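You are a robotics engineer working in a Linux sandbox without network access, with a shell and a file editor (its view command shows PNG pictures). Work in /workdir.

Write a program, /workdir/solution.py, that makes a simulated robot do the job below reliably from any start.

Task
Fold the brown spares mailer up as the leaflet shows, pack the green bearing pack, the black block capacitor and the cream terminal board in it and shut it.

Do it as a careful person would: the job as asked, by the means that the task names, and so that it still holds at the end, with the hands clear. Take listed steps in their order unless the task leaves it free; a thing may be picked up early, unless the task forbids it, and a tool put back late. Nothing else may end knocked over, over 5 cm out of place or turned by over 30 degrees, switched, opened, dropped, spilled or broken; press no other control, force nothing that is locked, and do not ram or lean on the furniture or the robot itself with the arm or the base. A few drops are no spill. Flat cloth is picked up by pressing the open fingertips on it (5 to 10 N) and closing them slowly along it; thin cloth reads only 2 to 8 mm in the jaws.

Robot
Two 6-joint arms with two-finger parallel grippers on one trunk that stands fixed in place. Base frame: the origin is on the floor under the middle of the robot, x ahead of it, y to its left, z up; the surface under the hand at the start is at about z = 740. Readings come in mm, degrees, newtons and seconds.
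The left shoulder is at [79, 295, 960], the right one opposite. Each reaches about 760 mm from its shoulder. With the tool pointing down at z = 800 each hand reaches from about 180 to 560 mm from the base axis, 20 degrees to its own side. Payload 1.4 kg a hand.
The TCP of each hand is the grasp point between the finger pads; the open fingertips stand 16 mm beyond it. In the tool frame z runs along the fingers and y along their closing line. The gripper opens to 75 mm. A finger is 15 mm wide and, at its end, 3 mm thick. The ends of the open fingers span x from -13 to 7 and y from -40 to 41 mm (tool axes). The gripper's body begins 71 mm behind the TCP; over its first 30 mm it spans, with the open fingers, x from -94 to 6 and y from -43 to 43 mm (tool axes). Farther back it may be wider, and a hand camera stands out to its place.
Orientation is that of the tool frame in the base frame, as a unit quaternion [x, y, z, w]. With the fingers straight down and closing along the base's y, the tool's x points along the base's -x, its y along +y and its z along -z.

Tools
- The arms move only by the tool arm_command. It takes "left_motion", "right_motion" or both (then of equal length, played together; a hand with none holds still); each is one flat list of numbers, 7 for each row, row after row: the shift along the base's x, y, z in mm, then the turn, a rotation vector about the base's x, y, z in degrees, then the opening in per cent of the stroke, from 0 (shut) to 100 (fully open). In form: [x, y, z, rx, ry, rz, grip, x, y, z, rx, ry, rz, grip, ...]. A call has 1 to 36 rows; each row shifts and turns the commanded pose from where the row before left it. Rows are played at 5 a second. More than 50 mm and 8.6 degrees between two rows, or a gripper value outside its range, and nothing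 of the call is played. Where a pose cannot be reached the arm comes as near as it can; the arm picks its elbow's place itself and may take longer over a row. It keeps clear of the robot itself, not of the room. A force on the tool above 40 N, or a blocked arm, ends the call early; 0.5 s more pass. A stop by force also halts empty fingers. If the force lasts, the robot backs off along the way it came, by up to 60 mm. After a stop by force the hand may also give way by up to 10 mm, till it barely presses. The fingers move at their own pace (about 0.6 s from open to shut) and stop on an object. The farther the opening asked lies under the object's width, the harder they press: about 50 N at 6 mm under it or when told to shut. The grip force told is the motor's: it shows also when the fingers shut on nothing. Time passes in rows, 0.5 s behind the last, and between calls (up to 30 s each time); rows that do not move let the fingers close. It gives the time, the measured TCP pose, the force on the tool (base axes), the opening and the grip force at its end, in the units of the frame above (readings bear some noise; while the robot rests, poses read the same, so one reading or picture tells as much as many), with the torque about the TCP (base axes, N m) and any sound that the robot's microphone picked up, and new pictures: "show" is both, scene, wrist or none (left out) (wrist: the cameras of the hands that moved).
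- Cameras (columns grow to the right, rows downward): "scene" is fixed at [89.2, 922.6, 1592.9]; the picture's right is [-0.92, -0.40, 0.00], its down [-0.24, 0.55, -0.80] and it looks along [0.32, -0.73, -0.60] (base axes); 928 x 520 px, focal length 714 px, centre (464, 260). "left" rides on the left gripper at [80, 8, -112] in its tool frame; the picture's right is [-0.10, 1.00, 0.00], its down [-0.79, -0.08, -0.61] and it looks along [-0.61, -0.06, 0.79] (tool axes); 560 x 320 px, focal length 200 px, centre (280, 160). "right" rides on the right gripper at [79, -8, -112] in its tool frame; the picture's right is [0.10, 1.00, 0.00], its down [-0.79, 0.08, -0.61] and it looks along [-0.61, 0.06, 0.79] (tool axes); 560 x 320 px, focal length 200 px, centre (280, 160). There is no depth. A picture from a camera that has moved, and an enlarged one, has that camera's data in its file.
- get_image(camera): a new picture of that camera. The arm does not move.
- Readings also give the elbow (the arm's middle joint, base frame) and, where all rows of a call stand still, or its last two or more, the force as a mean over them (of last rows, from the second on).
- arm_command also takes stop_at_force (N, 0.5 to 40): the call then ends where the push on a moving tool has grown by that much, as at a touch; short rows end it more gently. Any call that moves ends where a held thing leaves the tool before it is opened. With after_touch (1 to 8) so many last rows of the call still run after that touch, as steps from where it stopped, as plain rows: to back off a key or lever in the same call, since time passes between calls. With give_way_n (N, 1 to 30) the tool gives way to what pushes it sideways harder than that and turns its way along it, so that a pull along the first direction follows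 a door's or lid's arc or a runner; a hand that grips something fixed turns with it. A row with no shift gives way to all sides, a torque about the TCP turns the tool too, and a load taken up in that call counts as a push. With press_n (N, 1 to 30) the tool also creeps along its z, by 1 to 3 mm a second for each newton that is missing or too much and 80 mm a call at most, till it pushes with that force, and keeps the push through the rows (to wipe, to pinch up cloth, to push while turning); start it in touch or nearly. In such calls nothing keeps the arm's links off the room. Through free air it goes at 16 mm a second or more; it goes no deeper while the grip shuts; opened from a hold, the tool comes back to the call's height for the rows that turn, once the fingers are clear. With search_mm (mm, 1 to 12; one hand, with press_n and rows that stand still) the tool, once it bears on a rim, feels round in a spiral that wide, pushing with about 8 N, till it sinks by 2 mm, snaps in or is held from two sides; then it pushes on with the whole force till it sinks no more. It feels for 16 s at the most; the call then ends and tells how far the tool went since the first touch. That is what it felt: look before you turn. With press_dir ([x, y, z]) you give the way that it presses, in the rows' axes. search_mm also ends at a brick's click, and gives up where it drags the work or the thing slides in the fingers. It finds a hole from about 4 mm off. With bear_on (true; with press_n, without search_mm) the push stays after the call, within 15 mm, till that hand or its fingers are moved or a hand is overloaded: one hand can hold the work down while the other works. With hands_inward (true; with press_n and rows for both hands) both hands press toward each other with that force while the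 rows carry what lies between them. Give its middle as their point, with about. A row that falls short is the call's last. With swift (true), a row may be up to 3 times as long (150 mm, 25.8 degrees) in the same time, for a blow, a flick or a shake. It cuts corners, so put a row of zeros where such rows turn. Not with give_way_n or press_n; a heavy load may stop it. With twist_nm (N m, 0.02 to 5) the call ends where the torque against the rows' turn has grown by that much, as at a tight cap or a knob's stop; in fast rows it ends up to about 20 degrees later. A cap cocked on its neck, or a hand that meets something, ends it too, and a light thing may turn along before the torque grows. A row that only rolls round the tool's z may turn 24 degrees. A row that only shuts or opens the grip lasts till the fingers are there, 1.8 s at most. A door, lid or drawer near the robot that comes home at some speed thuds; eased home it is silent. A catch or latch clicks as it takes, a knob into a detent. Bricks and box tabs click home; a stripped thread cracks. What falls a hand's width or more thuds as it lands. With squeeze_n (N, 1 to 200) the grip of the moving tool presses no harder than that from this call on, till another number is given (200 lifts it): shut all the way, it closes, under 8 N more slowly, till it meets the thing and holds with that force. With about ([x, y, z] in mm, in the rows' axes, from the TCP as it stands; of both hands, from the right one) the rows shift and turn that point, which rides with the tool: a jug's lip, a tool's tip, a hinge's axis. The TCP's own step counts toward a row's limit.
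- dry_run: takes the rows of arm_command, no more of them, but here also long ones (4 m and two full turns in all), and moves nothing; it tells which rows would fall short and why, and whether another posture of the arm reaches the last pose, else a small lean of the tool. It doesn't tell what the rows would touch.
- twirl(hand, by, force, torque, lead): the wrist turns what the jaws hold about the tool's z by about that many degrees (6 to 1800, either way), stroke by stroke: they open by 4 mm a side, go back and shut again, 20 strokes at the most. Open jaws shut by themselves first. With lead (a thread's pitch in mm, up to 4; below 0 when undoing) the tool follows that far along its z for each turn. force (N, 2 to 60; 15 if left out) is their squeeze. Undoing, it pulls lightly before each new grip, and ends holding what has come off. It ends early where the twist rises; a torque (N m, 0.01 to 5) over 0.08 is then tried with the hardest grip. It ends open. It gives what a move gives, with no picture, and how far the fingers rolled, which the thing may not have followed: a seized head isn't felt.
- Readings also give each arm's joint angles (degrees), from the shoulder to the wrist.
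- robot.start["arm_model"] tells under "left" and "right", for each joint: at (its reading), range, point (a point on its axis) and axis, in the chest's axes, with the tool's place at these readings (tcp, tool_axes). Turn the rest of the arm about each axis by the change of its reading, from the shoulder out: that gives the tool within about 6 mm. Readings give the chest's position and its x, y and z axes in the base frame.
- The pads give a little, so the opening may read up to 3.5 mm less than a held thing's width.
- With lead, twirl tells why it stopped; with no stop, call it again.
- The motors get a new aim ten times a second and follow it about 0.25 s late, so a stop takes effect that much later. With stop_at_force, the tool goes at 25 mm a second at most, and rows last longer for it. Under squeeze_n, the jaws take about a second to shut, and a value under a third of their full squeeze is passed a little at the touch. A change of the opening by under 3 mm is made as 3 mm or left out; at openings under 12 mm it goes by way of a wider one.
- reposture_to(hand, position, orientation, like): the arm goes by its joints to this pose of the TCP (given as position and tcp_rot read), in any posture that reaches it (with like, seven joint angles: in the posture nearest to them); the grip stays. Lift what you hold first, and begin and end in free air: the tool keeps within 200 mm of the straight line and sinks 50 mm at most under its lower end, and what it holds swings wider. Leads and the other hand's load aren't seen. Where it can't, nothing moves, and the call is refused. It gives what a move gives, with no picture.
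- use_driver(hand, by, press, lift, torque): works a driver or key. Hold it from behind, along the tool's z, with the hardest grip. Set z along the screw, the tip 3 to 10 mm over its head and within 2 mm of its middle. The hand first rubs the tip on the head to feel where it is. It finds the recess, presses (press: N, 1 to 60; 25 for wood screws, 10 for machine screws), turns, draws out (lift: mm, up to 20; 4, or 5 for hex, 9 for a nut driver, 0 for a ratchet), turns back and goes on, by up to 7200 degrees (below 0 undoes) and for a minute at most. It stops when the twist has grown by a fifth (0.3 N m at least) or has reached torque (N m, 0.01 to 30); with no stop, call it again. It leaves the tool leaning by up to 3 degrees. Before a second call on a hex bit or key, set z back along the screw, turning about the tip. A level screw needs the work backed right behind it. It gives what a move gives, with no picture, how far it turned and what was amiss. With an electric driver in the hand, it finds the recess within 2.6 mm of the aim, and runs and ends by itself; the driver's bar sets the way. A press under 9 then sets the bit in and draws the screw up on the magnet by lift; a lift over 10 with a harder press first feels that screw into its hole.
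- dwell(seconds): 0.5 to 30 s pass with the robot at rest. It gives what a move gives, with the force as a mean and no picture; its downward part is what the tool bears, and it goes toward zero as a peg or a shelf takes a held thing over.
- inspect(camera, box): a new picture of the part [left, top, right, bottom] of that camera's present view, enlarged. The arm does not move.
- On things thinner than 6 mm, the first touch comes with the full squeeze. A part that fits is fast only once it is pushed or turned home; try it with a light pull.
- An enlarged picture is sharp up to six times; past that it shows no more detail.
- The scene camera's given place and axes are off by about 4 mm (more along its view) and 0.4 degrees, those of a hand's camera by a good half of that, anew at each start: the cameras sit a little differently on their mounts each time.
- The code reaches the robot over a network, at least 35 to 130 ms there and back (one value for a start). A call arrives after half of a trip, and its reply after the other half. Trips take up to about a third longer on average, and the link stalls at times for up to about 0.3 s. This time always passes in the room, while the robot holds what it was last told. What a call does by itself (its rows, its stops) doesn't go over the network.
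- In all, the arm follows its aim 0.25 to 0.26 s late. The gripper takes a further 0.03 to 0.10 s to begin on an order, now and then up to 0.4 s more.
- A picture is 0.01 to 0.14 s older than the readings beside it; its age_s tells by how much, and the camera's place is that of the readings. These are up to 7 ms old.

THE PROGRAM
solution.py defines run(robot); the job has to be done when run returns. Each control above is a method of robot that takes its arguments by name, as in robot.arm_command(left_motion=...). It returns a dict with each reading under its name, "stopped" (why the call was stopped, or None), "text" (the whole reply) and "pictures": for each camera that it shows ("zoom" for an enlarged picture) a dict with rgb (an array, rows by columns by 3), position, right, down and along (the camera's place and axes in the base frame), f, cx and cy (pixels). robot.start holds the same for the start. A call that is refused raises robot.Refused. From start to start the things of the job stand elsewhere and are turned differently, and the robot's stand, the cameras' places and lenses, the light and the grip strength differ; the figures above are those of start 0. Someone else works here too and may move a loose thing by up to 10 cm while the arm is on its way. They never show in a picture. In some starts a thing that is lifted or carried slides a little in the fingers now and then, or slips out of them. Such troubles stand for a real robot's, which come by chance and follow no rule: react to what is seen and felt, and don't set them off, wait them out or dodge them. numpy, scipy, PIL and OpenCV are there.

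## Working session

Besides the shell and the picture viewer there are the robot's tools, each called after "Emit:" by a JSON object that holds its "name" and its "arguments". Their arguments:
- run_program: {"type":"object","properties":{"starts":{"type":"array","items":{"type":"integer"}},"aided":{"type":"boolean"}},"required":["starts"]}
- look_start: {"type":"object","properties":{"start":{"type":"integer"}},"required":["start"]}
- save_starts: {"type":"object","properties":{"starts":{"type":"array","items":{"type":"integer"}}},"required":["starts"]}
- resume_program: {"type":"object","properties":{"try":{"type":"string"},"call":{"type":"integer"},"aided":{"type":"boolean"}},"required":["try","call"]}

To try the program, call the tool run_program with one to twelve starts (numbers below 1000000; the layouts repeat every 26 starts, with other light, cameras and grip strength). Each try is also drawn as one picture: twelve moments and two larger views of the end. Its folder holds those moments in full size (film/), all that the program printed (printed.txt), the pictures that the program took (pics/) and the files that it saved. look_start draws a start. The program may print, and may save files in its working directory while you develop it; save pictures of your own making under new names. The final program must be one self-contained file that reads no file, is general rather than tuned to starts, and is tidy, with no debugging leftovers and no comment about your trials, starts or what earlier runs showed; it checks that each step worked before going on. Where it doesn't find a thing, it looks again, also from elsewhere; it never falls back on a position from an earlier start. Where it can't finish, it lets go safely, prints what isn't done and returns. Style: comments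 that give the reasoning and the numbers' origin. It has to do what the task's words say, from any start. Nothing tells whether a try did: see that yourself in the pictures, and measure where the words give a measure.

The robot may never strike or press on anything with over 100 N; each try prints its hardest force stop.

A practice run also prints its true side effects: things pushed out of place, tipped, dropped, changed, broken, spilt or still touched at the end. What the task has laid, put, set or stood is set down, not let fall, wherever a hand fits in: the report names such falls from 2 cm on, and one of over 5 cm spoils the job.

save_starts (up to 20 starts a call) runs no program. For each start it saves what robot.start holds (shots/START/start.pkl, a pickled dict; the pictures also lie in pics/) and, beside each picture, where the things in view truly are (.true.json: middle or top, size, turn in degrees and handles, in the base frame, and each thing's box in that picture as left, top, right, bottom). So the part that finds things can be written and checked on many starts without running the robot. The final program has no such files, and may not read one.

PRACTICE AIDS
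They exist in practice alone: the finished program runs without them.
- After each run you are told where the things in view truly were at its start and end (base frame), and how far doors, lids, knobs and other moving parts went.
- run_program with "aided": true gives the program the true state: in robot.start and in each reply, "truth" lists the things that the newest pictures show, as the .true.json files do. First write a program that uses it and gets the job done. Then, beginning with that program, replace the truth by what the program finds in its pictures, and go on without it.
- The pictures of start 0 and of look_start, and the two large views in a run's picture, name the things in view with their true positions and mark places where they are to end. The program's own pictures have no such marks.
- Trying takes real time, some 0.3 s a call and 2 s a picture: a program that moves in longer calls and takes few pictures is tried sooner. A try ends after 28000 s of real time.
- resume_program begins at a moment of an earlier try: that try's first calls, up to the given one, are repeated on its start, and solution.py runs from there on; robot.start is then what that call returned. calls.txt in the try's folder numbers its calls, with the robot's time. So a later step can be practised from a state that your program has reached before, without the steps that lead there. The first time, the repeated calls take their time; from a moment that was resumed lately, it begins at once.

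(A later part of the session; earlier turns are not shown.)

```bash
cd /workdir; cat src/c_mailer.py src/d_sight.py
```

```text
# ----------------------------------------------------------------------------------- the mailer

# The die-cut, measured on pictures of the flat blank. Creases, from the middle of the base:
WALL, EAR, OUTER, TOP, INNER, LID, WING, TUCK = 56.5, 85.0, 88.4, 146.3, 153.1, 114.5, 77.0, 224.0
EAR_END, INNER_END = 137.3, 209.0
INSIDE = 80.0       # from the middle to a finished side wall
CENTROID = 47j      # of its area
SIDES = {1: "right ", -1: "left "}


def die_cut():
    """Each panel, parents first: its parent, a point and the direction of its crease (folding up
    is positive) and its outline, anticlockwise on the flat blank."""
    def both(half):
        return half + [(-x, y) for x, y in reversed(half)]

    panels = {
        "base": (None, (0, 0), (1, 0), both([(OUTER, -WALL), (OUTER, WALL)])),
        "front wall": ("base", (0, -WALL), (-1, 0),
                       both([(0, -103.8), (7.4, -106.9), (10.5, -114.3), (EAR, -114.3), (EAR, -WALL)])),
        "back wall": ("base", (0, WALL), (1, 0), both([(EAR, WALL), (EAR, LID)])),
        "lid": ("back wall", (0, LID), (1, 0), both([(WING, LID), (WING, TUCK)])),
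        "tuck": ("lid", (0, TUCK), (1, 0), both([(72.3, TUCK), (72.3, 254), (70.6, 262.4),
                                                 (65.9, 269.6), (58.7, 274.3), (50.3, 276)])),
    }
    ear = [(EAR, 60), (133.3, 60), (EAR_END, 64), (EAR_END, 96.4), (112.5, 110.4), (EAR, 112.4)]
    right = {
        "front ear": ("front wall", EAR, [(x, -y) for x, y in reversed(ear)]),
        "back ear": ("back wall", EAR, ear),
        "outer wall": ("base", OUTER, [(OUTER, -57.9), (TOP, -57.9), (TOP, 57.9), (OUTER, 57.9)]),
        "wall top": ("outer wall", TOP, [(TOP, -54), (INNER, -54), (INNER, 54), (TOP, 54)]),
        "inner wall": ("wall top", INNER,
                       [(INNER, -54), (INNER_END, -50.8), (INNER_END, 50.8), (INNER, 54)]),
        "lid wing": ("lid", WING, [(WING, 117.3), (85, 118.8), (93, 122.5), (101, 128.5), (109, 138),
                                   (125.8, 163.5), (125.8, 200.5), (WING, 217.5)]),
    }
    for side, prefix in SIDES.items():
        for name, (parent, crease, outline) in right.items():
            panels[prefix + name] = (prefix + parent if parent in right else parent,
                                     (side * crease, 0), (0, -side),
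                                     [(side * x, y) for x, y in outline[::side]])
    return {name: (parent, np.array([*point, 0.0]), np.array([*axis, 0.0]),
                   np.array([(x, y, 0.0) for x, y in outline]))
            for name, (parent, point, axis, outline) in panels.items()}


PANELS = die_cut()


class Frame:
    """The mailer's frame as one hand sees it: x runs out to that hand's side, so one description
    of a move serves both hands."""

    def __init__(self, centre, yaw, side=1):
        self.origin = np.array([*centre, TABLE])
        self.axes = turn(Z, yaw) * [side, 1, 1]

    def at(self, x, y, z):
        return self.origin + self.axes @ [x, y, z]

    def way(self, x, y, z):
        return self.axes @ [x, y, z]

    def aim(self, along, camera):
        return attitude(self.way(*along), self.way(*camera))


class Mailer:
    """Where the mailer lies and how far each crease is folded."""

    def __init__(self, centre, yaw):
        self.centre, self.yaw = np.array(centre, float), yaw
        self.angles = dict.fromkeys(PANELS, 0.0)

    def but(self, angles, move=(0, 0, 0)):
        """A copy with other angles at these creases, moved along x and y and turned."""
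        other = Mailer(self.centre + move[:2], self.yaw + move[2])
        other.angles = self.angles | angles
        return other

    def frame(self, arm):
        return Frame(self.centre, self.yaw, arm.side)

    def placed(self):
        """Axes and origins that carry each panel from the flat die-cut to where it is."""
        poses = {None: (turn(Z, self.yaw), np.array([*self.centre, TABLE + CARD / 2]))}
        for name, (parent, point, axis, _) in PANELS.items():
            axes, origin = poses[parent]
            folded = axes @ turn(axis, self.angles[name])
            poses[name] = folded, origin + (axes - folded) @ point
        return [np.array(column) for column in zip(*list(poses.values())[1:])]


def corners(size, x=0, y=0, z=0):
    """Those of a cuboid of this size, with the middle of its underside at x, y, z."""
    return np.array([(i, j, k) for i in (-0.5, 0.5) for j in (-0.5, 0.5) for k in (0, 1)]) * size + [x, y, z]


class Part:
    """A thing to pack: its length, width and height, the cuboids that it is made of, its hues and
    where it lies."""

    def __init__(self, name, size, solids, period, hues, gaps, bleed):
        self.name, self.size, self.solids = name, np.array(size, float), solids
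        self.period = period    # the turn after which it looks the same
        self.hues = hues
        self.gaps = gaps        # the width of the marks on it that have other hues
        self.bleed = bleed      # pixels by which its hues spread beyond its outline
        self.centre, self.yaw, self.floor = None, 0.0, TABLE


def the_parts():
    """Sizes and hues were measured on pictures. Two lugs stand out of the capacitor's side, and the
    board's brass studs, too thin to count, stand 7 mm over its slab."""
    lugs = [corners((5, 9, 2), x, 16.5, 12) for x in (-14, 14)]
    return [Part("green bearing pack", (50, 50, 18), [corners((50, 50, 18))], 90,
                 [GREEN, PALE_GREEN], 26, 1.6),
            Part("black block capacitor", (47, 42, 21), [corners((47, 33, 21), y=-4.5), *lugs], 360,
                 [GREY], 0, 0.2),
            Part("cream terminal board", (56, 36, 23), [corners((56, 36, 16))], 180,
                 [CREAM, BRASS], 30, 1.2)]

# --------------------------------------------------------------------------------------- seeing

EDGE_BIAS = 0.35    # pixels by which bright card seems to stand out over the dark table


class View:
    """A picture, and the place and axes (right, down, along) of the camera that took it.

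    `slack` is how far off these may be, in mm and degrees, and `cast` the table's hue in this
    camera. The `hidden` solids, each given by its corners, are blacked out.
    """

    def __init__(self, picture, position, axes, slack, cast=None, hidden=()):
        self.position, self.axes, self.slack = np.array(position, float), axes, slack
        self.f, self.middle = picture["f"], np.array([picture["cx"], picture["cy"]])
        rgb = cv2.GaussianBlur(picture["rgb"].astype(np.float32), (0, 0), 0.7) + 4
        self.size = np.array(rgb.shape[1::-1])
        self.shown = np.ones(rgb.shape[:2], np.float32)
        for solid in hidden:
            if self.local(solid)[:, 2].min() > 10:
                cv2.fillConvexPoly(self.shown, cv2.convexHull(np.int32(self.project(solid))), 0)
        self.light = rgb.mean(2) * self.shown
        self.tint = rgb @ np.float32([1.25, -0.5, -0.5])
        hue = -np.diff(np.log(cv2.GaussianBlur(rgb, (0, 0), 1)), axis=2)
        if cast is None:
            # The greenest of what lies before the robot is the table. Its sheen pales that hue by
            # up to 0.15, so the card, which is matt, then puts the cast right.
            pixels = self.project(table_grid(10, (350, 620), (-370, 370)))
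            hues = self.read(hue, pixels)[self.read(self.shown, pixels) > 0.9]
            cast = np.median(hues[hues[:, 0] < np.percentile(hues[:, 0], 10) + 0.12], axis=0)
            card = hues[np.linalg.norm(hues - cast - BROWN[0], axis=1) < 0.18]
            cast = np.float32(np.median(card, axis=0) - BROWN[0]) if len(card) > 30 else cast
        self.cast, self.hue = cast, hue - cast
        self.card, self.table = self.like(*BROWN), self.like(*BARE)
        self.coarse = cv2.resize(self.card - np.maximum(self.table, 0.3 * (self.shown - self.card)), None,
                                 fx=0.25, fy=0.25, interpolation=cv2.INTER_AREA)

    def like(self, hue, spread):
        """From 1 for pixels of that hue to 0 for those farther from it than the spread."""
        distance = np.linalg.norm((self.hue - np.float32(hue)) / np.float32(spread), axis=2)
        return np.clip(3 - 3 * distance, 0, 1) * self.shown

    def local(self, points):
        return (points - self.position) @ self.axes

    def project(self, points):
        local = self.local(points)
        return self.middle + self.f * local[..., :2] / np.maximum(local[..., 2:], 1)

    def rays(self, pixels):
        flat = (pixels - self.middle) / self.f
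        return flat @ self.axes[:, :2].T + self.axes[:, 2]

    def read(self, image, pixels):
        """The image's values between its pixels, and 0 outside it."""
        places = np.float32(pixels - 0.5).reshape(len(pixels), -1, 2)
        values = cv2.remap(image, places, None, cv2.INTER_LINEAR)
        return values.reshape(pixels.shape[:-1] + image.shape[2:])


def table_grid(step, xs=(100, 800), ys=(-560, 600), z=TABLE):
    """Points on a level plane: rows go with x and columns with y."""
    x, y = np.meshgrid(np.arange(*xs, step), np.arange(*ys, step), indexing="ij")
    return np.dstack([x, y, np.full(x.shape, z)])


NAMES = list(PANELS)
PIVOTS, CREASES = (np.array([panel[i] for panel in PANELS.values()]) for i in (1, 2))


def lineage(name):
    return [name] + lineage(PANELS[name][0]) if name else []


def die_cut_samples():
    """A map of the flat die-cut, a pixel to the mm, that holds each panel's number plus one, and
    points every 6 mm round each panel with their outline's direction and their panel's number."""
    sheet, points = np.zeros((600, 600), np.uint8), []
    for number, (*_, outline) in enumerate(PANELS.values()):
        cv2.fillPoly(sheet, [np.int32(np.round(16 * (outline[:, :2] + 299.5)))], number + 1, shift=4)
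        for a, b in zip(outline, np.roll(outline, -1, 0)):
            count = int(np.linalg.norm(b - a) / 6)
            points += [(*(a + (b - a) * (i + 0.5) / count), *unit(b - a), number) for i in range(count)]
    points = np.array(points)
    tabs = (np.abs(points[:, 0]) == INNER_END) & (np.abs(np.abs(points[:, 1]) - 30) < 13)
    return sheet, points[~tabs, :3], points[~tabs, 3:6], points[~tabs, 6].astype(int)


SHEET, RIM_POINTS, RIM_WAYS, RIM_PANELS = die_cut_samples()
MOVED_BY = np.array([[crease in lineage(name) for crease in NAMES] for name in NAMES])


def depths(axes, origins, view, pixels):
    """For each panel and pixel, the depth at which the pixel's ray meets it, or infinity."""
    eye = np.einsum("pij,pi->pj", axes, view.position - origins)[:, None]
    rays = view.rays(pixels) @ axes
    depth = -eye[..., 2] / np.where(rays[..., 2] == 0, 1e-9, rays[..., 2])
    cell = np.clip(eye[..., :2] + depth[..., None] * rays[..., :2] + 300, 0, 599).astype(int)
    met = SHEET[cell[..., 1], cell[..., 0]] == np.arange(1, len(NAMES) + 1)[:, None]
    return np.where(met & (depth > 0), depth, np.inf)


class Edges:
    """The edges of the mailer that a view should show. Cut edges of the card are dark, so what
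    shows is the outline of the face that is turned to the camera."""

    def __init__(self, box, view):
        axes, origins = box.placed()
        facing = np.sign(((view.position - origins) * axes[:, :, 2]).sum(1))
        normals = axes[:, :, 2] * facing[:, None]
        own = RIM_PANELS
        points = np.einsum("pij,pj->pi", axes[own], RIM_POINTS) + origins[own] + normals[own] * CARD / 2
        pixels, depth = view.project(points), view.local(points)[:, 2]
        way = view.project(points + np.einsum("pij,pj->pi", axes[own], RIM_WAYS)) - pixels
        length = np.linalg.norm(way, axis=1) + 1e-9
        outward = way[:, ::-1] * [-1, 1] * (facing[own] / length)[:, None]
        scale = view.f / np.maximum(depth, 1)
        before = depths(axes, origins, view, pixels - outward * scale[:, None])
        beyond = depths(axes, origins, view, pixels + outward * 4 * scale[:, None])
        before[own, np.arange(len(own))] = np.inf
        free = np.isinf(beyond.min(0))
        behind = beyond.argmin(0)
        flush = (~free & ((normals[behind] * normals[own]).sum(1) > cos(25))
                 & (((points - origins[behind]) * normals[behind]).sum(1) < 4))
        shown = ((before.min(0) > depth) & ~flush & (depth > 40) & (length > 0.3 * scale)
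                 & (view.read(view.shown, pixels + 4 * outward) > 0.9))
        self.view, self.panels, self.points = view, own[shown], points[shown]
        self.pixels, self.outward, self.free = pixels[shown], outward[shown], free[shown]
        self.scale = scale[shown]

    def evidence(self, reach):
        """Offsets across each edge, in pixels, and how much the picture there looks like it, from
        0 to 1. Against the table the tint drops by a quarter of the brightness or more; against
        other card only the shade changes."""
        step = max(0.5, reach / 12)
        lag = int(np.ceil(1.2 / step))
        offsets = np.arange(-int(reach / step) - 2 * lag, int(reach / step) + 2 * lag + 1) * step
        pixels = self.pixels[:, None] + self.outward[:, None] * offsets[:, None]
        tint, light, card = (self.view.read(image, pixels)
                             for image in (self.view.tint, self.view.light, self.view.card))
        inner, outer = slice(lag, -3 * lag), slice(3 * lag, -lag)
        level = np.maximum(light[:, inner], light[:, outer]) + 8
        strength = (tint[:, inner] - tint[:, outer]) / level * (light[:, outer] > 1)
        shade = np.abs(light[:, inner] - light[:, outer]) / level * card[:, 4 * lag:]
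        strength = np.where(self.free[:, None], strength, np.maximum(strength, 1.2 * shade))
        return offsets[2 * lag:-2 * lag], np.clip(strength, 0, 1) * card[:, :-4 * lag] ** 0.3

    def matches(self, reach):
        """The offset at which each edge shows, and whether it does."""
        offsets, strength = self.evidence(reach)
        best = np.argmax(strength * np.exp(-0.5 * (offsets / reach) ** 2), axis=1)
        best, each = np.clip(best, 1, len(offsets) - 2), np.arange(len(strength))
        a, b, c = (strength[each, best + i] for i in (-1, 0, 1))
        peak = np.clip(0.5 * (a - c) / np.minimum(a - 2 * b + c, -1e-6), -1, 1)
        return offsets[best] + peak * (offsets[1] - offsets[0]), b > 0.08


def fit(box, views, place, creases, reaches=(12, 8, 6, 4, 3, 2, 2)):
    """Move the model and the cameras till the model's edges lie on those in the pictures.

    `place` (mm, degrees) and `creases` (degrees, by name) say how far each may be expected to
    move. Edges are sought within the `reaches`, in mm. The result is the share
    of each view's edges that were found, and the covariance of all that was fitted.
    """
    slack = np.r_[place[0], place[0], place[1], [creases.get(name, 1e-3) for name in NAMES],
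                  np.ravel([[*np.repeat(view.slack, 3), 0.4] for view in views])]
    moved, first = np.zeros(len(slack)), 3 + len(NAMES)
    for reach in reaches:
        axes, origins = box.placed()
        pivots = np.einsum("pij,pj->pi", axes, PIVOTS) + origins
        lines = np.einsum("pij,pj->pi", axes, CREASES)
        rows, misses, widths, shares = [], [], [], []
        for number, view in enumerate(views):
            edges = Edges(box, view)
            if not len(edges.points):
                shares.append(0)
                continue
            pixels = max(1.5, reach * np.median(edges.scale))
            offset, found = edges.matches(pixels)
            local = view.local(edges.points)
            slope = np.c_[edges.outward, -(edges.outward * local[:, :2]).sum(1) / local[:, 2]]
            world = slope @ view.axes.T
            row = np.zeros((len(local), len(slack)))
            row[:, :2] = world[:, :2]
            row[:, 2] = np.radians(np.cross(edges.points - origins[0], world)[:, 2])
            row[:, 3:first] = MOVED_BY[edges.panels] * np.radians(
                (np.cross(lines, edges.points[:, None] - pivots) * world[:, None]).sum(2))
            row[:, first + 7 * number:][:, :7] = np.c_[-slope, np.radians(np.cross(slope, local)),
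                                                       edges.free / edges.scale]
            rows.append(row[found])
            offset -= edges.free * (EDGE_BIAS + moved[first + 7 * number + 6])
            misses.append((offset / edges.scale)[found])
            widths.append((0.4 * pixels / edges.scale)[found])
            shares.append((found & (np.abs(offset) < 0.6 * pixels))[edges.free].sum())
        if not rows:
            return shares, np.diag(slack ** 2)
        rows, misses, widths = np.vstack(rows), np.concatenate(misses), np.concatenate(widths)
        step = np.zeros(len(slack))
        for _ in range(4):
            # Neighbouring points err alike, so each counts as if twice as uncertain.
            weights = 1 / (2 * widths) ** 2 / (1 + ((misses - rows @ step) / widths) ** 2) ** 2
            normal = (rows.T * weights) @ rows + np.diag(slack ** -2.0)
            step = np.linalg.solve(normal, (rows.T * weights) @ misses - moved / slack ** 2)
        moved += step
        box.centre, box.yaw = box.centre + step[:2], box.yaw + step[2]
        box.angles = {name: box.angles[name] + change for name, change in zip(NAMES, step[3:])}
        for view, change in zip(views, step[first:].reshape(-1, 7)):
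            view.position = view.position + view.axes @ change[:3]
            view.axes = view.axes @ spin(change[3:6])
    return shares, np.linalg.inv(normal)


def cover(box, views):
    """How much card, less table, the views show within the model's silhouette, in square mm."""
    outlines = [outline @ axes.T + origin for axes, origin, (*_, outline) in zip(*box.placed(), PANELS.values())]
    ends, total = np.cumsum([len(outline) for outline in outlines])[:-1], 0
    for view in views:
        mask = np.zeros(view.coarse.shape, np.uint8)
        for outline in np.split(np.int32(4 * view.project(np.vstack(outlines)) - 8), ends):
            cv2.fillPoly(mask, [outline], 1, shift=4)
        total += (view.coarse * mask).sum() * (4 * np.linalg.norm(view.position - [*box.centre, TABLE]) / view.f) ** 2
    return total


def agreement(box, views):
    """How well the model fits. Each point of an edge counts from -0.3, if nothing shows within 4 mm
    of it, to 0.7; card that the silhouette covers counts the same for 6 x 5 mm."""
    total = cover(box, views) / 45
    for view in views:
        edges = Edges(box, view)
        if len(edges.points):
            reach = max(2, 4 * np.median(edges.scale))
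            offsets, strength = edges.evidence(reach)
            total += (np.minimum(strength / 0.3, 1) * np.exp(-(offsets / reach) ** 2)).max(1).sum()
            total -= 0.3 * len(strength)
    return total


def locate(box, views, loose):
    """The mailer near a guess: slide the model onto the card, try the loose creases at all angles,
    then fit every edge. Gives its agreement, the share of its outline that was found, and itself."""
    for step in (32, 16, 8, 4):
        moves = np.vstack([[0, 0, 0], np.eye(3), -np.eye(3)]) * [step, step, step / 2]
        for _ in range(6):
            box, last = max((box.but({}, move) for move in moves), key=lambda box: cover(box, views)), box
            if box.yaw == last.yaw and (box.centre == last.centre).all():
                break
    views = [copy.copy(view) for view in views]
    slack = {name: 6 if name in loose else 2 for name in NAMES[1:]}
    fit(box, views, (8, 3), slack, (12, 8, 5))
    for name in loose:
        trials = [box] + [box.but({name: angle}) for angle in range(-30, 135, 6)]
        box = trials[np.argmax([agreement(trial, views) + 5 * (trial is box) for trial in trials])]
    found, _ = fit(box, views, (4, 2), slack, (8, 6, 4, 3, 2, 2))
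    return agreement(box, views), sum(found) / max(sum(Edges(box, view).free.sum() for view in views), 99), box


def flat_candidates(views, count=3):
    """The likeliest places of the flat blank: card where it would lie, table all round it."""
    step = 6
    grid = table_grid(step, (-50, 950), (-620, 620), TABLE + CARD)
    evidence = sum(view.read(view.card - view.table, view.project(grid)) for view in views)
    inside = cv2.resize(np.float32(SHEET > 0), None, fx=1 / step, fy=1 / step, interpolation=cv2.INTER_AREA)
    template = 2 * inside - cv2.dilate(inside, np.ones((7, 7)))
    middle, found = (len(inside) - 1) / 2, []
    for yaw in range(0, 360, 4):
        turned = cv2.warpAffine(template, cv2.getRotationMatrix2D((middle, middle), -yaw, 1), template.shape)
        _, score, _, (column, row) = cv2.minMaxLoc(cv2.matchTemplate(evidence, turned.T.copy(), cv2.TM_CCORR))
        found.append((score, yaw, grid[row, column, :2] + middle * step))
    best = []
    for _, yaw, centre in sorted(found, key=lambda candidate: -candidate[0]):
        if all(abs(wrap(yaw - box.yaw)) > 20 for box in best):
            best.append(Mailer(centre, wrap(yaw)))
    return best[:count]


def part_evidence(part, view, grid, step):
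    """On a level grid: 1 where the view shows the part's hues, with the gaps that print and brass
    leave in them closed up, and -1 where it shows card or table."""
    pixels = view.project(grid)
    own = view.read(np.max([view.like(*hue) for hue in part.hues], axis=0), pixels)
    own = cv2.morphologyEx(own, cv2.MORPH_CLOSE, disc(part.gaps / step / 2))
    return own - view.read(np.maximum(view.card, view.table), pixels) * (1 - own)


def disc(radius):
    return cv2.getStructuringElement(cv2.MORPH_ELLIPSE, (2 * round(radius) + 1,) * 2)


def part_candidates(part, views, count=3):
    """The likeliest places of a part: blobs of its hue and size, as many views agree."""
    step = 4
    grid = table_grid(step, z=TABLE + 12)
    radius = step * np.hypot(*np.mgrid[-13:14, -13:14])
    inside, ring = np.float32(radius < 18), np.float32((radius > 40) & (radius < 52))
    votes = 0
    for view in views:
        evidence = part_evidence(part, view, grid, step)
        votes += (np.maximum(cv2.filter2D(evidence, -1, inside / inside.sum()), 0)
                  * np.maximum(cv2.filter2D(-evidence, -1, ring / ring.sum()), 0) ** 2)
    found = []
    for _ in range(count):
        column, row = cv2.minMaxLoc(votes)[3]
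        found.append(grid[row, column, :2])
        cv2.circle(votes, (column, row), 12, 0, -1)
    return found


def slopes(image):
    """An image's steepest slope in any channel, as a complex number with its direction doubled, so
    that a step up and a step down along the same line are alike."""
    slope = np.atleast_3d(cv2.Sobel(image, -1, 1, 0) + 1j * cv2.Sobel(image, -1, 0, 1)) / 8
    slope = (slope ** 2).sum(2)
    return slope / np.sqrt(np.abs(slope) + 1e-9)


def part_template(part, view, place, yaw, level, half=56):
    """What the part would give at that place, on a level grid: its hues and the lines round its
    silhouette and its top."""
    inside, top = np.zeros((2, 2 * half + 1, 2 * half + 1), np.float32)
    for solid in part.solids:
        rays = solid @ turn(Z, yaw).T + place - view.position
        flat = (view.position + rays * (level - view.position[2]) / rays[:, 2:] - place)[:, 1::-1] + half
        cv2.fillConvexPoly(inside, cv2.convexHull(np.int32(16 * flat)), 1, shift=4)
        cv2.fillConvexPoly(top, cv2.convexHull(np.int32(16 * flat[1::2])), 1, shift=4)
    lines = slopes(cv2.GaussianBlur(np.dstack([inside, top]), (0, 0), 1))
    lines /= np.abs(lines).sum()
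    inside = cv2.dilate(inside, disc(part.bleed * np.linalg.norm(view.position - place) / view.f))
    ring = cv2.dilate(inside, disc(6)) - inside
    return np.float32(np.dstack([(inside / inside.sum() - ring / ring.sum()) / 2, lines.real, lines.imag]))


def match_part(part, views, guess, floor, reach=20, half=56):
    """Lay the part, as each camera would see it, on the pictures near a guess. Gives the score (up
    to 1 for its hues and 1 for its edges), the centre and the yaw. Of many views the four nearest
    that show the part's hues there are used; the better half of them makes the score."""
    place, level = np.r_[np.round(guess), floor], floor + 10
    yaws, scores = np.arange(0, part.period, 3), []
    grid = table_grid(1, *(place[:2, None] + [-half - reach, half + reach + 1]), level)
    for view in sorted(views, key=lambda view: np.linalg.norm(view.position - place)):
        evidence = part_evidence(part, view, grid, 1)
        if len(scores) == 4 or np.mean(evidence[half:-half, half:-half] > 0.5) < 0.2:
            continue
        pixels = view.project(grid)
        lines = slopes(np.dstack([np.log(view.read(view.light, pixels) + 4), view.read(view.hue, pixels)]))
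        # A step by a fifth counts fully; it is spread over 3 mm, or over 3 pixels where these are larger.
        full = 0.2 / 3 / max(1, np.linalg.norm(view.position - place) / view.f)
        lines /= np.maximum(np.abs(lines), full)
        seen = np.float32(np.dstack([evidence, lines.real, lines.imag]))
        scores.append([cv2.matchTemplate(seen, part_template(part, view, place, yaw, level), cv2.TM_CCORR)
                       for yaw in yaws])
    if not scores:
        return 0, guess, 0
    total = (np.maximum(scores, 0) ** 2).sum(0)
    best = np.unravel_index(total.argmax(), total.shape)
    each = np.sort([score[best[0]][best[1:]] for score in scores])
    return each[len(each) // 2:].mean(), place[:2] + best[1:] - reach, yaws[best[0]]


class Table:
    """The table's front edge, and how much room each place has to the things that stay on it."""
    STEP = 5

    def __init__(self, views, box, parts):
        self.grid = table_grid(self.STEP)
        self.places = self.grid[..., 0] + 1j * self.grid[..., 1]
        votes = 0
        for view in views:
            rays = view.position - self.grid
            steep = rays[..., 2] > 0.45 * np.linalg.norm(rays, axis=2)      # flat rays land far off
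            votes += steep & (view.read(view.table, view.project(self.grid)) > 0.7)
        bare = votes >= 2
        columns = bare.any(0) & (np.abs(self.places[0].imag) < 420)
        self.edge = np.percentile(self.places[bare.argmax(0), 0].real[columns], 25)
        free = bare | (self.places.real < self.edge + 15) | (self.distance(self.under(box)) < 15)
        for part in parts:
            free |= np.abs(self.places - complex(*part.centre)) < 55
        free = cv2.morphologyEx(np.uint8(free), cv2.MORPH_CLOSE, disc(1))
        self.room = self.distance(free == 0)

    def distance(self, taken):
        return self.STEP * cv2.distanceTransform(np.uint8(~taken), cv2.DIST_L2, 5)

    def under(self, box):
        """The places that the flat blank covers."""
        return on_sheet((self.places - complex(*box.centre)) / heading(box.yaw))

    def at(self, values, places):
        cells = (places - self.places[0, 0]) / self.STEP
        return values[np.clip(np.round(cells.real), 0, values.shape[0] - 1).astype(int),
                      np.clip(np.round(cells.imag), 0, values.shape[1] - 1).astype(int)]


def on_sheet(places):
    return SHEET[tuple(np.clip(part + 300, 0, 599).astype(int) for part in (places.imag, places.real))] > 0
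```

```bash
cd /workdir; cat src/f_watch.py src/g_parts.py
```

```text
# Joint readings, the same for both arms. At REST a hand waits high beside the mailer and its camera
# has all of it in view. The SURVEY postures keep each hand to its own side, 75 mm over the table or
# more, and were chosen so that together they best pin down the errors of the working postures.
REST = (16, -9, 98, 76, 77, -37)
SURVEY = [REST, (54, -11, 124, 67, 117, -80), (-2, 49, 65, 73, 55, -93), (-1, 29, 97, 76, 50, -91),
          (46, -3, 150, -7, 119, -56), (54, -15, 144, 35, 140, -8), (12, 51, 78, 76, 54, 47),
          (18, 37, 98, 58, 60, 59), (-28, 18, 123, 25, 29, 93), REST, (12, 15, 138, -15, 53, -33),
          (14, 12, 136, 4, 43, -45), REST]
LOOKOUTS = [REST, (-12, 5, 100, 70, 85, -10), (10, 25, 65, 75, 85, 30)]
FIXED = (1e-3, 1e-3)
WIDE = (30, 22, 16, 12, 8, 6, 4, 3, 2, 2)


def sight_blank(view, guesses):
    """Fit this view's camera to the flat blank. Gives the blank's place that did it, the moved view
    and the covariance of its camera, or None if under 90 of the rim's 230 points show."""
    best = (90, None)
    for box in guesses:
        moved = copy.copy(view)
        (found,), covariance = fit(box, [moved], FIXED, {}, WIDE)
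        if found > best[0]:
            best = found, (box, moved, covariance[-7:-1, -7:-1])
    return best[1]


def adjust_arm(arm, shots):
    """Find the joints' offsets, the foot's shift and tilt and the camera's mount that bring the
    camera to where each picture of the blank shows it to have been. Gives each picture's misfit."""
    def misfits(values):
        arm.offset, arm.shift, arm.tilt, arm.mount = np.split(values, [6, 9, 11])
        for q, position, axes, weight in shots:
            p, now = arm.camera(q)
            yield weight @ np.r_[axes.T @ (p - position), rotvec(axes.T @ now)]

    # The errors' usual sizes. The arms' weight tips the trunk forward by about a degree.
    spread = np.repeat([3, 15, 0.6, 2.3, 4.5, 0.25], [6, 3, 2, 2, 1, 3])
    usual = -1.0 * (np.arange(17) == 10)
    values = least_squares(lambda v: np.concatenate([*misfits(v), (v - usual) / spread]),
                           np.r_[arm.offset, arm.shift, arm.tilt, arm.mount], loss="soft_l1",
                           f_scale=2, x_scale="jac", max_nfev=4).x
    return [np.linalg.norm(misfit) for misfit in misfits(values)]


class Watch(Rig):
    """What the cameras tell: the arms' errors, and where the mailer and the parts are."""

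    def __init__(self, robot):
        super().__init__(robot)
        self.parts = the_parts()
        self.eyes = {name: View(picture, picture["position"], camera_axes(picture), (6, 0.5))
                     for name, picture in robot.start["pictures"].items()}

    def rest(self, arm, gap=OPEN):
        arm.posture(REST, gap)

    def stand_by(self, posture=REST):
        """Bring both hands, which are clear of the work, to a posture and let them come to rest."""
        for arm in self.arms:
            if arm.rows or np.abs(arm.wanted - posture).max() > 1:
                arm.posture(posture, OPEN).wait(2)
        self.play()
        self.regain(posture)

    def view(self, camera, points=None, slack=(1.5, 0.25)):
        """A new view by that camera, enlarged to what shows these points if any are given."""
        eye = self.eyes[camera]
        if camera != "scene":
            eye.position, eye.axes = getattr(self, camera).camera()
        if points is None:
            picture = self.robot.get_image(camera=camera)["pictures"][camera]
        else:
            pixels = eye.project(points)
            low = np.clip(pixels.min(0), 0, eye.size - 60)
            box = [int(v) for v in (*low, *np.clip(pixels.max(0), low + 60, eye.size))]
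            picture = self.robot.inspect(camera=camera, box=box)["pictures"]["zoom"]
        hands = self.left.hand() + self.right.hand()
        return View(picture, eye.position, eye.axes, slack, eye.cast, hands)

    def views(self, points=None, posture=REST):
        """Use all three cameras, with the hands in that posture."""
        self.stand_by(posture)
        return [self.view(camera, points) for camera in self.eyes]

    def round_mailer(self, margin, angles={}):
        axes, origins = self.box.but(angles).placed()
        rim = np.einsum("pij,pj->pi", axes[RIM_PANELS], RIM_POINTS) + origins[RIM_PANELS]
        return np.vstack([rim + margin * way for way in (X, -X, Y, -Y, Z)])

    # ---- calibration

    def calibrate(self):
        """The flat blank is the target: its die-cut is known and it lies on the table. The scene
        camera says where, and both arms are then brought to agree with that. The survey counts
        only if the blank lay still meanwhile."""
        for posture in LOOKOUTS * 2:
            for arm in self.arms:
                arm.posture(posture)
            self.play()
            view = self.view("scene", slack=(6, 0.5))
            if not (seen := sight_blank(view, flat_candidates([view]))):
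                continue
            self.box = seen[0]
            view = self.view("scene", self.round_mailer(40), (6, 0.5))
            fit(self.box, [view], (30, 5), {}, WIDE)
            self.eyes["scene"].position, self.eyes["scene"].axes = view.position, view.axes
            views = self.survey()
            after = copy.copy(self.box)
            (found,), _ = fit(after, [self.view("scene", self.round_mailer(40), FIXED)], (10, 3), {})
            moved = np.linalg.norm(after.centre - self.box.centre) + 3 * abs(after.yaw - self.box.yaw)
            print('   moved', moved, found)  #d
            if views and found > 90 and moved < 2.5:
                return views
        raise Stuck("the flat blank could not be measured")

    def survey(self):
        """Gives the views taken, or none if too few of them agree on an arm's errors."""
        shots, misfits, views = {arm: [] for arm in self.arms}, {}, []
        for posture in SURVEY:
            for arm in self.arms:
                arm.posture(posture, OPEN).wait(2)
            self.play(show="wrist")
            for arm in self.arms:
                view = View(self.reply["pictures"][arm.name], *arm.camera(), (30, 5),
                            self.eyes[arm.name].cast, arm.hand())
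                if not (seen := sight_blank(view, [self.box]) or sight_blank(view, flat_candidates([view]))):
                    continue
                box, view, covariance = seen
                back = turn(Z, self.box.yaw - box.yaw)
                view.position = [*self.box.centre, 0] + back @ (view.position - [*box.centre, 0])
                view.axes = back @ view.axes
                # The readings' rounding adds some 0.07 degree and 0.3 mm to each picture's error.
                weight = np.linalg.cholesky(np.linalg.inv(
                    covariance + np.diag(np.repeat([0.3, 0.07], 3) ** 2))).T
                shots[arm].append((arm.q, view.position, view.axes, weight))
                misfits[arm] = adjust_arm(arm, shots[arm])
                views.append(view)
        for arm in self.arms: print('  ', arm.name, np.array(misfits[arm]), arm.offset, arm.shift, arm.tilt, arm.mount)  #d
        return views if all(np.sum(np.less(misfits.get(arm, []), 5)) >= 6 for arm in self.arms) else []

    # ---- the parts

    def floor_at(self, centre):
        """The height of what a part lies on there: the card, or the table."""
        place = (complex(*centre) - complex(*self.box.centre)) / heading(self.box.yaw)
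        panel = SHEET[tuple(np.clip([place.imag + 300, place.real + 300], 0, 599).astype(int))]
        flat = panel and all(abs(self.box.angles[name]) < 25 for name in lineage(NAMES[panel - 1]))
        return TABLE + CARD * bool(flat)

    def spot(self, part, views, guesses, least=1.12):
        """Put the part where it matches the views best near one of the guesses, if well enough."""
        score, centre, yaw = max((match_part(part, views, guess, self.floor_at(guess))
                                  for guess in guesses), key=lambda match: match[0])
        print('   spot', part.name, f'{score:.2f}', centre, yaw)  #d
        if score > least:
            part.centre, part.yaw, part.floor = centre, yaw, self.floor_at(centre)
        return score > least

    def find(self, part, views=()):
        """Seek a part all over the table, from other places too if it doesn't show."""
        views = list(views)
        for posture in [None] * bool(views) + LOOKOUTS:
            views += self.views(posture=posture) if posture else []
            guesses = part_candidates(part, views)
            if self.spot(part, views, guesses):
                return
        raise Stuck(f"the {part.name} was not found")

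    # ---- the mailer

    def look(self, expected={}, loose=None):
        """Measure the mailer after a step that should have left some creases at these angles."""
        loose = list(expected) if loose is None else loose
        points = np.vstack([self.round_mailer(60), self.round_mailer(60, expected)])
        for posture in [REST, *LOOKOUTS]:
            views = self.views(points, posture)
            score, share, box = locate(self.box.but(expected), views, loose)
            if share < 0.8 or any(abs(box.angles[name] - expected[name]) > 15 for name in expected):
                score, share, box = max((score, share, box), locate(self.box, views, loose),
                                        key=lambda match: match[0])
            self.looked(views, expected, loose, share, box)  #d
            if share > 0.7 and (points is None or np.linalg.norm(box.centre - self.box.centre) < 40):
                self.box = box
                return
            points = None
        raise Stuck("the mailer was lost from sight")

    def look_flat(self):
        for posture in LOOKOUTS:
            views = self.views(posture=posture)
            found, box = max(((sum(fit(box, copy.deepcopy(views), (30, 5), {}, WIDE)[0]), box)
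                              for box in flat_candidates(views, 2)), key=lambda match: match[0])
            print('   flat', found, box.centre, box.yaw)  #d
            if found > 200:
                self.box = box.but(self.box.angles)
                return
        raise Stuck("the blank was lost from sight")

# ------------------------------------------------------------------------------ moving the parts

HOME = 412              # both hands reach all of the mailer with the middle of its base at this x
PACKING_LEAN = 20       # keeps the gripper's body off the lid while the fingers are in the box
LEANS = range(10, 51, 5)        # beyond 50 degrees the hand's camera meets the table


class Dropped(Stuck):
    pass


def grip_pose(centre, floor, bearing, lean):
    """The pose that has a part's middle between the pads and the fingertips 5 mm over what it lies
    on. The hand leans toward its camera's side, which has this bearing."""
    camera = turn(Z, bearing) @ X
    axes = attitude(-camera * sin(lean) - Z * cos(lean), camera)
    pad = axes @ [-5, 0, -8] - camera * max(0, lean - 40)      # a far part is taken by its near end
    return np.array([*(centre - pad[:2]), floor + 5 + lowest(axes)]), axes


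def across_length(part):
    """The quarter turns from a part's yaw at which the jaws close along its length."""
    return range(4) if part.size[0] == part.size[1] else (1, 3)


class Handler(Watch):
    def lift(self, arm, height=90):
        """Queue the way straight up to this height over the table."""
        arm.to(by=Z * max(0, TABLE + height - arm.pose(arm.wanted)[0][2]), speed=200)

    def retreat(self):
        """After a stop: lay a held part back, let go of the card and draw both hands clear."""
        for arm in self.arms:
            arm.cancel()
        for arm in self.arms:
            source, arm.source = arm.source, None
            with suppress(Stuck):
                if source and arm.opening > 20:
                    self.lift(arm, 85)
                    self.set_down(arm.swing(source[0] + 80 * Z, source[1]), *source, arm.opening)
                arm.to().wait(2, min(OPEN, arm.opening + 15))
                if arm.pose()[0][2] < TABLE + 150:
                    arm.back(70)
                self.lift(arm, 150)
            with suppress(Stopped):
                self.play(squeeze_n=200)
        self.regain(REST)
        self.stand_by()

    def attempt(self, step, *details):
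        """Do a step and stand by, or back off if it goes wrong. Tells whether it went through."""
        try:
            step(*details)
            self.stand_by()
            return True
        except (Stopped, OutOfReach, Dropped) as trouble:
            print('TROUBLE', repr(trouble))  #d
            self.retreat()
            return False

    def grips(self, arm, part, quarters, leans):
        """The reachable grips of a part as (bearing, lean). First come those that lean least, roll
        the wrist least and keep the open fingers away from the other parts. A part that is only
        to be shifted may be taken askew if need be."""
        found = []
        for skews in [(0,), (15, -15), (30, -30)][:len(leans)]:
            for bearing in np.add.outer(part.yaw + 90 * np.array(quarters), skews).ravel():
                for lean in leans:
                    p, axes = grip_pose(part.centre, part.floor, bearing, lean)
                    if arm.reaches(p, axes) and arm.reaches(p + 50 * Z, axes):
                        tight = max(0, *(48 - np.linalg.norm(p[:2] + side * axes[:2, 1] - other.centre)
                                         for other in self.parts if other is not part for side in (-41, 41)))
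                        found.append((lean + abs(arm.solve(p, axes)[5]) / 10 + 4 * tight, bearing, lean))
                        break
            if found:
                break
        return [grip[1:] for grip in sorted(found)]

    def close_up(self, arm, part):
        """Measure a part with the camera of the hand that hovers over it."""
        view = self.view(arm.name, corners((130, 130, 25), *part.centre, part.floor))
        return self.spot(part, [view], [part.centre], 0.9)

    def pick(self, arm, part, quarters, leans):
        """Take up a part. Gives the grip's bearing and lean, the part's width in the jaws and how
        far toward the camera's side it lies off the pads, or None if no such grip is in reach."""
        sought = False      # whether a second search has borne out its place
        for _ in range(6):
            if not (grips := self.grips(arm, part, quarters, leans)):
                return None
            hover, axes = grip_pose(part.centre, part.floor, *grips[0])
            arm.swing(hover + 25 * Z - 35 * axes[:, 2], axes, OPEN).wait(2)
            self.play()
            if not (self.close_up(arm, part) or sought):
                self.lift(arm, 150)
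                before = part.centre
                self.find(part)
                sought = np.linalg.norm(part.centre - before) < 6
                continue
            near = [grip for grip in self.grips(arm, part, quarters, leans)
                    if abs(wrap(grip[0] - grips[0][0])) < 35]
            if not near or np.linalg.norm(part.centre - hover[:2]) > 25:
                continue
            bearing, lean = near[0]
            p, axes = grip_pose(part.centre, part.floor, bearing, lean)
            arm.to(p + 27 * Z, axes)
            self.settle(arm, 2)
            arm.to(p, speed=60)
            self.settle(arm, 2.5, 1)
            print('   grip miss', arm.miss(), 'lean', lean)  #d
            off = arm.miss() @ turn(Z, bearing) @ X
            if arm.miss()[2] > -7:      # else a fingertip stands on something
                arm.wait(4, 0)
                self.play()
                # Across the capacitor the fingers fit between its lugs, 9 mm in.
                width = part.size[int(abs(sin(bearing - part.yaw)) < 0.7)]
                print('   opening', arm.opening, width)  #d
                if -14 < arm.opening - width < 4 + 50 * abs(sin(2 * (bearing - part.yaw))):
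                    arm.source, width = (p, axes), arm.opening + 1.5
                    arm.to(by=32 * Z, speed=80)
                    return bearing, lean, width, off
            arm.wait(3, OPEN).to(by=50 * Z)
            sought = False
        raise Stuck(f"the {part.name} could not be picked up")

    def lower(self, arm, p, axes, width):
        """Lower the held part to 7 mm over its place. Gives the height by which it hangs up."""
        self.play()
        if arm.opening > width - 8:
            arm.to(p + 7 * Z, axes, speed=70)
            self.play()
            if arm.miss()[2] > -6:
                self.settle(arm, 2, 2)
        if arm.opening < width - 8:
            raise Dropped("a part slipped from the fingers")
        return -arm.miss()[2]

    def set_down(self, arm, p, axes, width, slide=0):
        """Let the held part bear on what is under it, slide it along and let go."""
        self.lower(arm, p, axes, width)
        arm.to(p - Z, speed=30).to(push=-2 * Z)
        if np.any(slide):
            arm.to(by=slide, push=1.2 * unit(slide) - Z, speed=25)
        arm.wait(1).to().wait(2, width + 9)
        arm.source = None

    def shift_part(self, arm, part, costs):
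        """Lay a part at the cheapest of the table's places that this hand reaches, if it can be
        turned so that it can later be packed from there."""
        if not (held := self.pick(arm, part, range(4), LEANS)):
            raise Stuck(f"the {part.name} is out of reach")
        taken, lean, width, _ = held
        laid = copy.copy(part)
        laid.floor, options = TABLE, []
        for cell in np.argsort(costs, axis=None)[:400:20]:
            laid.centre = self.table.grid.reshape(-1, 3)[cell, :2]
            inward = np.angle(complex(*(arm.points[0][:2] - laid.centre)), deg=True)
            for bearing in inward + np.array([0, 22, -22, 45, -45, 70, -70]):
                p, axes = grip_pose(laid.centre, TABLE, bearing, lean)
                if arm.reaches(p, axes) and arm.reaches(p + 50 * Z, axes):
                    laid.yaw = part.yaw + bearing - taken
                    packable = any(arm.reaches(*grip_pose(laid.centre, TABLE, laid.yaw + 90 * quarter, PACKING_LEAN), 10)
                                   for quarter in across_length(part))
                    options.append((not packable, len(options), p, axes, laid.centre, laid.yaw))
            if options:
                break
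        else:
            options = [(True, 0, *grip_pose(part.centre, part.floor, taken, lean), part.centre, part.yaw)]
        _, _, p, axes, part.centre, part.yaw = min(options)
        part.floor = self.floor_at(part.centre)
        arm.swing(p + 35 * Z, axes)
        self.set_down(arm, p, axes, width)
        arm.to(by=50 * Z, gap=min(OPEN, width + 20)).wait(2)
        self.play()
        seen = self.close_up(arm, part)
        self.lift(arm, 110)
        if not seen:
            self.find(part)

    def parking_costs(self, arm, part, goal):
        """How ill each place on the table suits a part while the mailer is placed and folded."""
        table, places = self.table, self.table.places
        centroids = np.linspace(complex(*self.box.centre) + heading(self.box.yaw) * CENTROID,
                                goal + heading(-90) * CENTROID, 5)
        # How far to the side the hands pass low over the table while they fold, with a part's radius.
        swept = np.interp(places.real - HOME, [40, 70, 195, 225, 265, 300], [355, 330, 330, 265, 265, 150])
        reach = np.abs(places - complex(*arm.points[0][:2]))
        lacks = [(8, 48 - table.room), (8, table.edge + 40 - places.real), (8, 255 - places.real),
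                 (5, 50 - table.distance(table.under(self.box))),
                 (1, 280 - np.abs(places[..., None] - centroids).min(2)),
                 (3, swept + (places - goal).imag * arm.side),
                 (1, reach - 500), (5, reach - 590), (5, 230 - reach)]
        lacks += [(5, 85 - np.abs(places - complex(*other.centre)))
                  for other in self.parts if other is not part]
        return sum(weight * np.maximum(lack, 0) for weight, lack in lacks)

    def hand_for(self, part):
        """The hand on the part's side, unless only the other one reaches it."""
        near = self.left if part.centre[1] > 0 else self.right
        return near if self.grips(near, part, range(4), LEANS) else self.other(near)

    def park(self, goal):
        """Move the parts off the blank and out of the way of its turning and folding."""
        for _ in range(7):
            gains = []
            for part in self.parts:
                arm = self.hand_for(part)
                costs = self.parking_costs(arm, part, goal)
                now = self.table.at(costs, complex(*part.centre))
                costs = costs + 0.05 * np.abs(self.table.places - complex(*part.centre))
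                gains.append((now - costs.min(), arm, part, costs))
            gain, arm, part, costs = max(gains, key=lambda option: option[0])
            print('   gains', [round(g[0]) for g in gains], 'best', round(costs.min()))  #d
            if gain < 30:
                return
            if not self.attempt(self.shift_part, arm, part, costs):
                self.find(part)

    def in_box(self, part):
        """A part's outline in the mailer's frame."""
        outline = corners(part.size) @ turn(Z, part.yaw).T + [*(part.centre - self.box.centre), 0]
        return outline @ turn(Z, self.box.yaw)

    def packed(self, part):
        return (np.abs(self.in_box(part).mean(0)[:2]) < (75, 50)).all()

    def free_span(self, side):
        """The ends of the free stretch along the box on that side of the parts that are in it."""
        taken = [side * self.in_box(part)[:, 0] for part in self.parts if self.packed(part)]
        return side * np.max(taken), side * INSIDE

    def pack_part(self, part, side, middle):
        """The parts lie across the box in a row. The first goes to `middle`; the others are lowered
        halfway between it and a side wall, then slid up to it, which leaves room for the wings."""
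        arm = self.hand_for(part)
        f, box = self.box.frame(arm), self.box.frame(self.right)
        if not (held := self.pick(arm, part, across_length(part), [PACKING_LEAN])):
            self.shift_part(arm, part, np.abs(self.table.places - complex(*f.at(200, 10, 0)[:2])))
            if not (held := self.pick(arm, part, across_length(part), [PACKING_LEAN])):
                raise OutOfReach(f"the {part.name} lies the wrong way round")
        _, _, width, off = held
        x, slide, floor = middle, 0, TABLE + CARD
        if side:
            near, far = self.free_span(side)
            spare = (abs(far - near) - part.size[1]) / 2
            x, slide = (near + far) / 2, -side * np.clip(spare - 1, 0, 12)
            if spare < 2:       # no room is left on the floor, but the box is high enough for two layers
                x, floor = np.clip(x, -40, 40), floor + 20
        here = f.axes.T @ (arm.pose(arm.wanted)[0] - f.origin)
        outward = self.box.yaw + (0 if arm.side > 0 else 180)
        p, axes = grip_pose(box.at(x - arm.side * off, -3, 0)[:2], floor, outward, PACKING_LEAN)
        arm.to(f.at(max(here[0], 200), here[1], here[2])).swing(f.at(190, -12, here[2]), axes)
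        arm.to(f.at(150, -12, 82))
        for _ in range(3):
            arm.to(np.r_[p[:2], TABLE + 82] + f.way(0, -5, 0))
            self.settle(arm, 3, 2)
            hang = self.lower(arm, p, axes, width)
            print('   hang', hang)  #d
            if hang < 6:
                break
            p = p + box.way(4 * side * (1 if hang < 25 else -1), 0, 0)      # off its neighbour, or the wall
        else:
            raise Stopped(f"the {part.name} doesn't go in")
        self.set_down(arm, p, axes, width, box.way(slide, 0, 0))
        arm.to(by=f.way(0, -3, 75), speed=80).wait(2)
        self.play()
        part.centre, part.yaw, part.floor = box.at(x + slide, -3, 0)[:2], self.box.yaw + 90, floor
        self.close_up(arm, part)
        self.lift(arm, 130)

    def pack(self):
        left, first, right = sorted(self.parts, key=lambda part: -part.centre[1])
        for part, side in ((first, 0), (left, -1), (right, 1)):
            for _ in range(4):
                if not self.attempt(self.pack_part, part, side, (left.size[1] - right.size[1]) / 2):
                    self.find(part)
                self.look({}, ["lid"])
                if self.packed(part):
                    break
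            else:
                raise Stuck(f"the {part.name} could not be packed")
```

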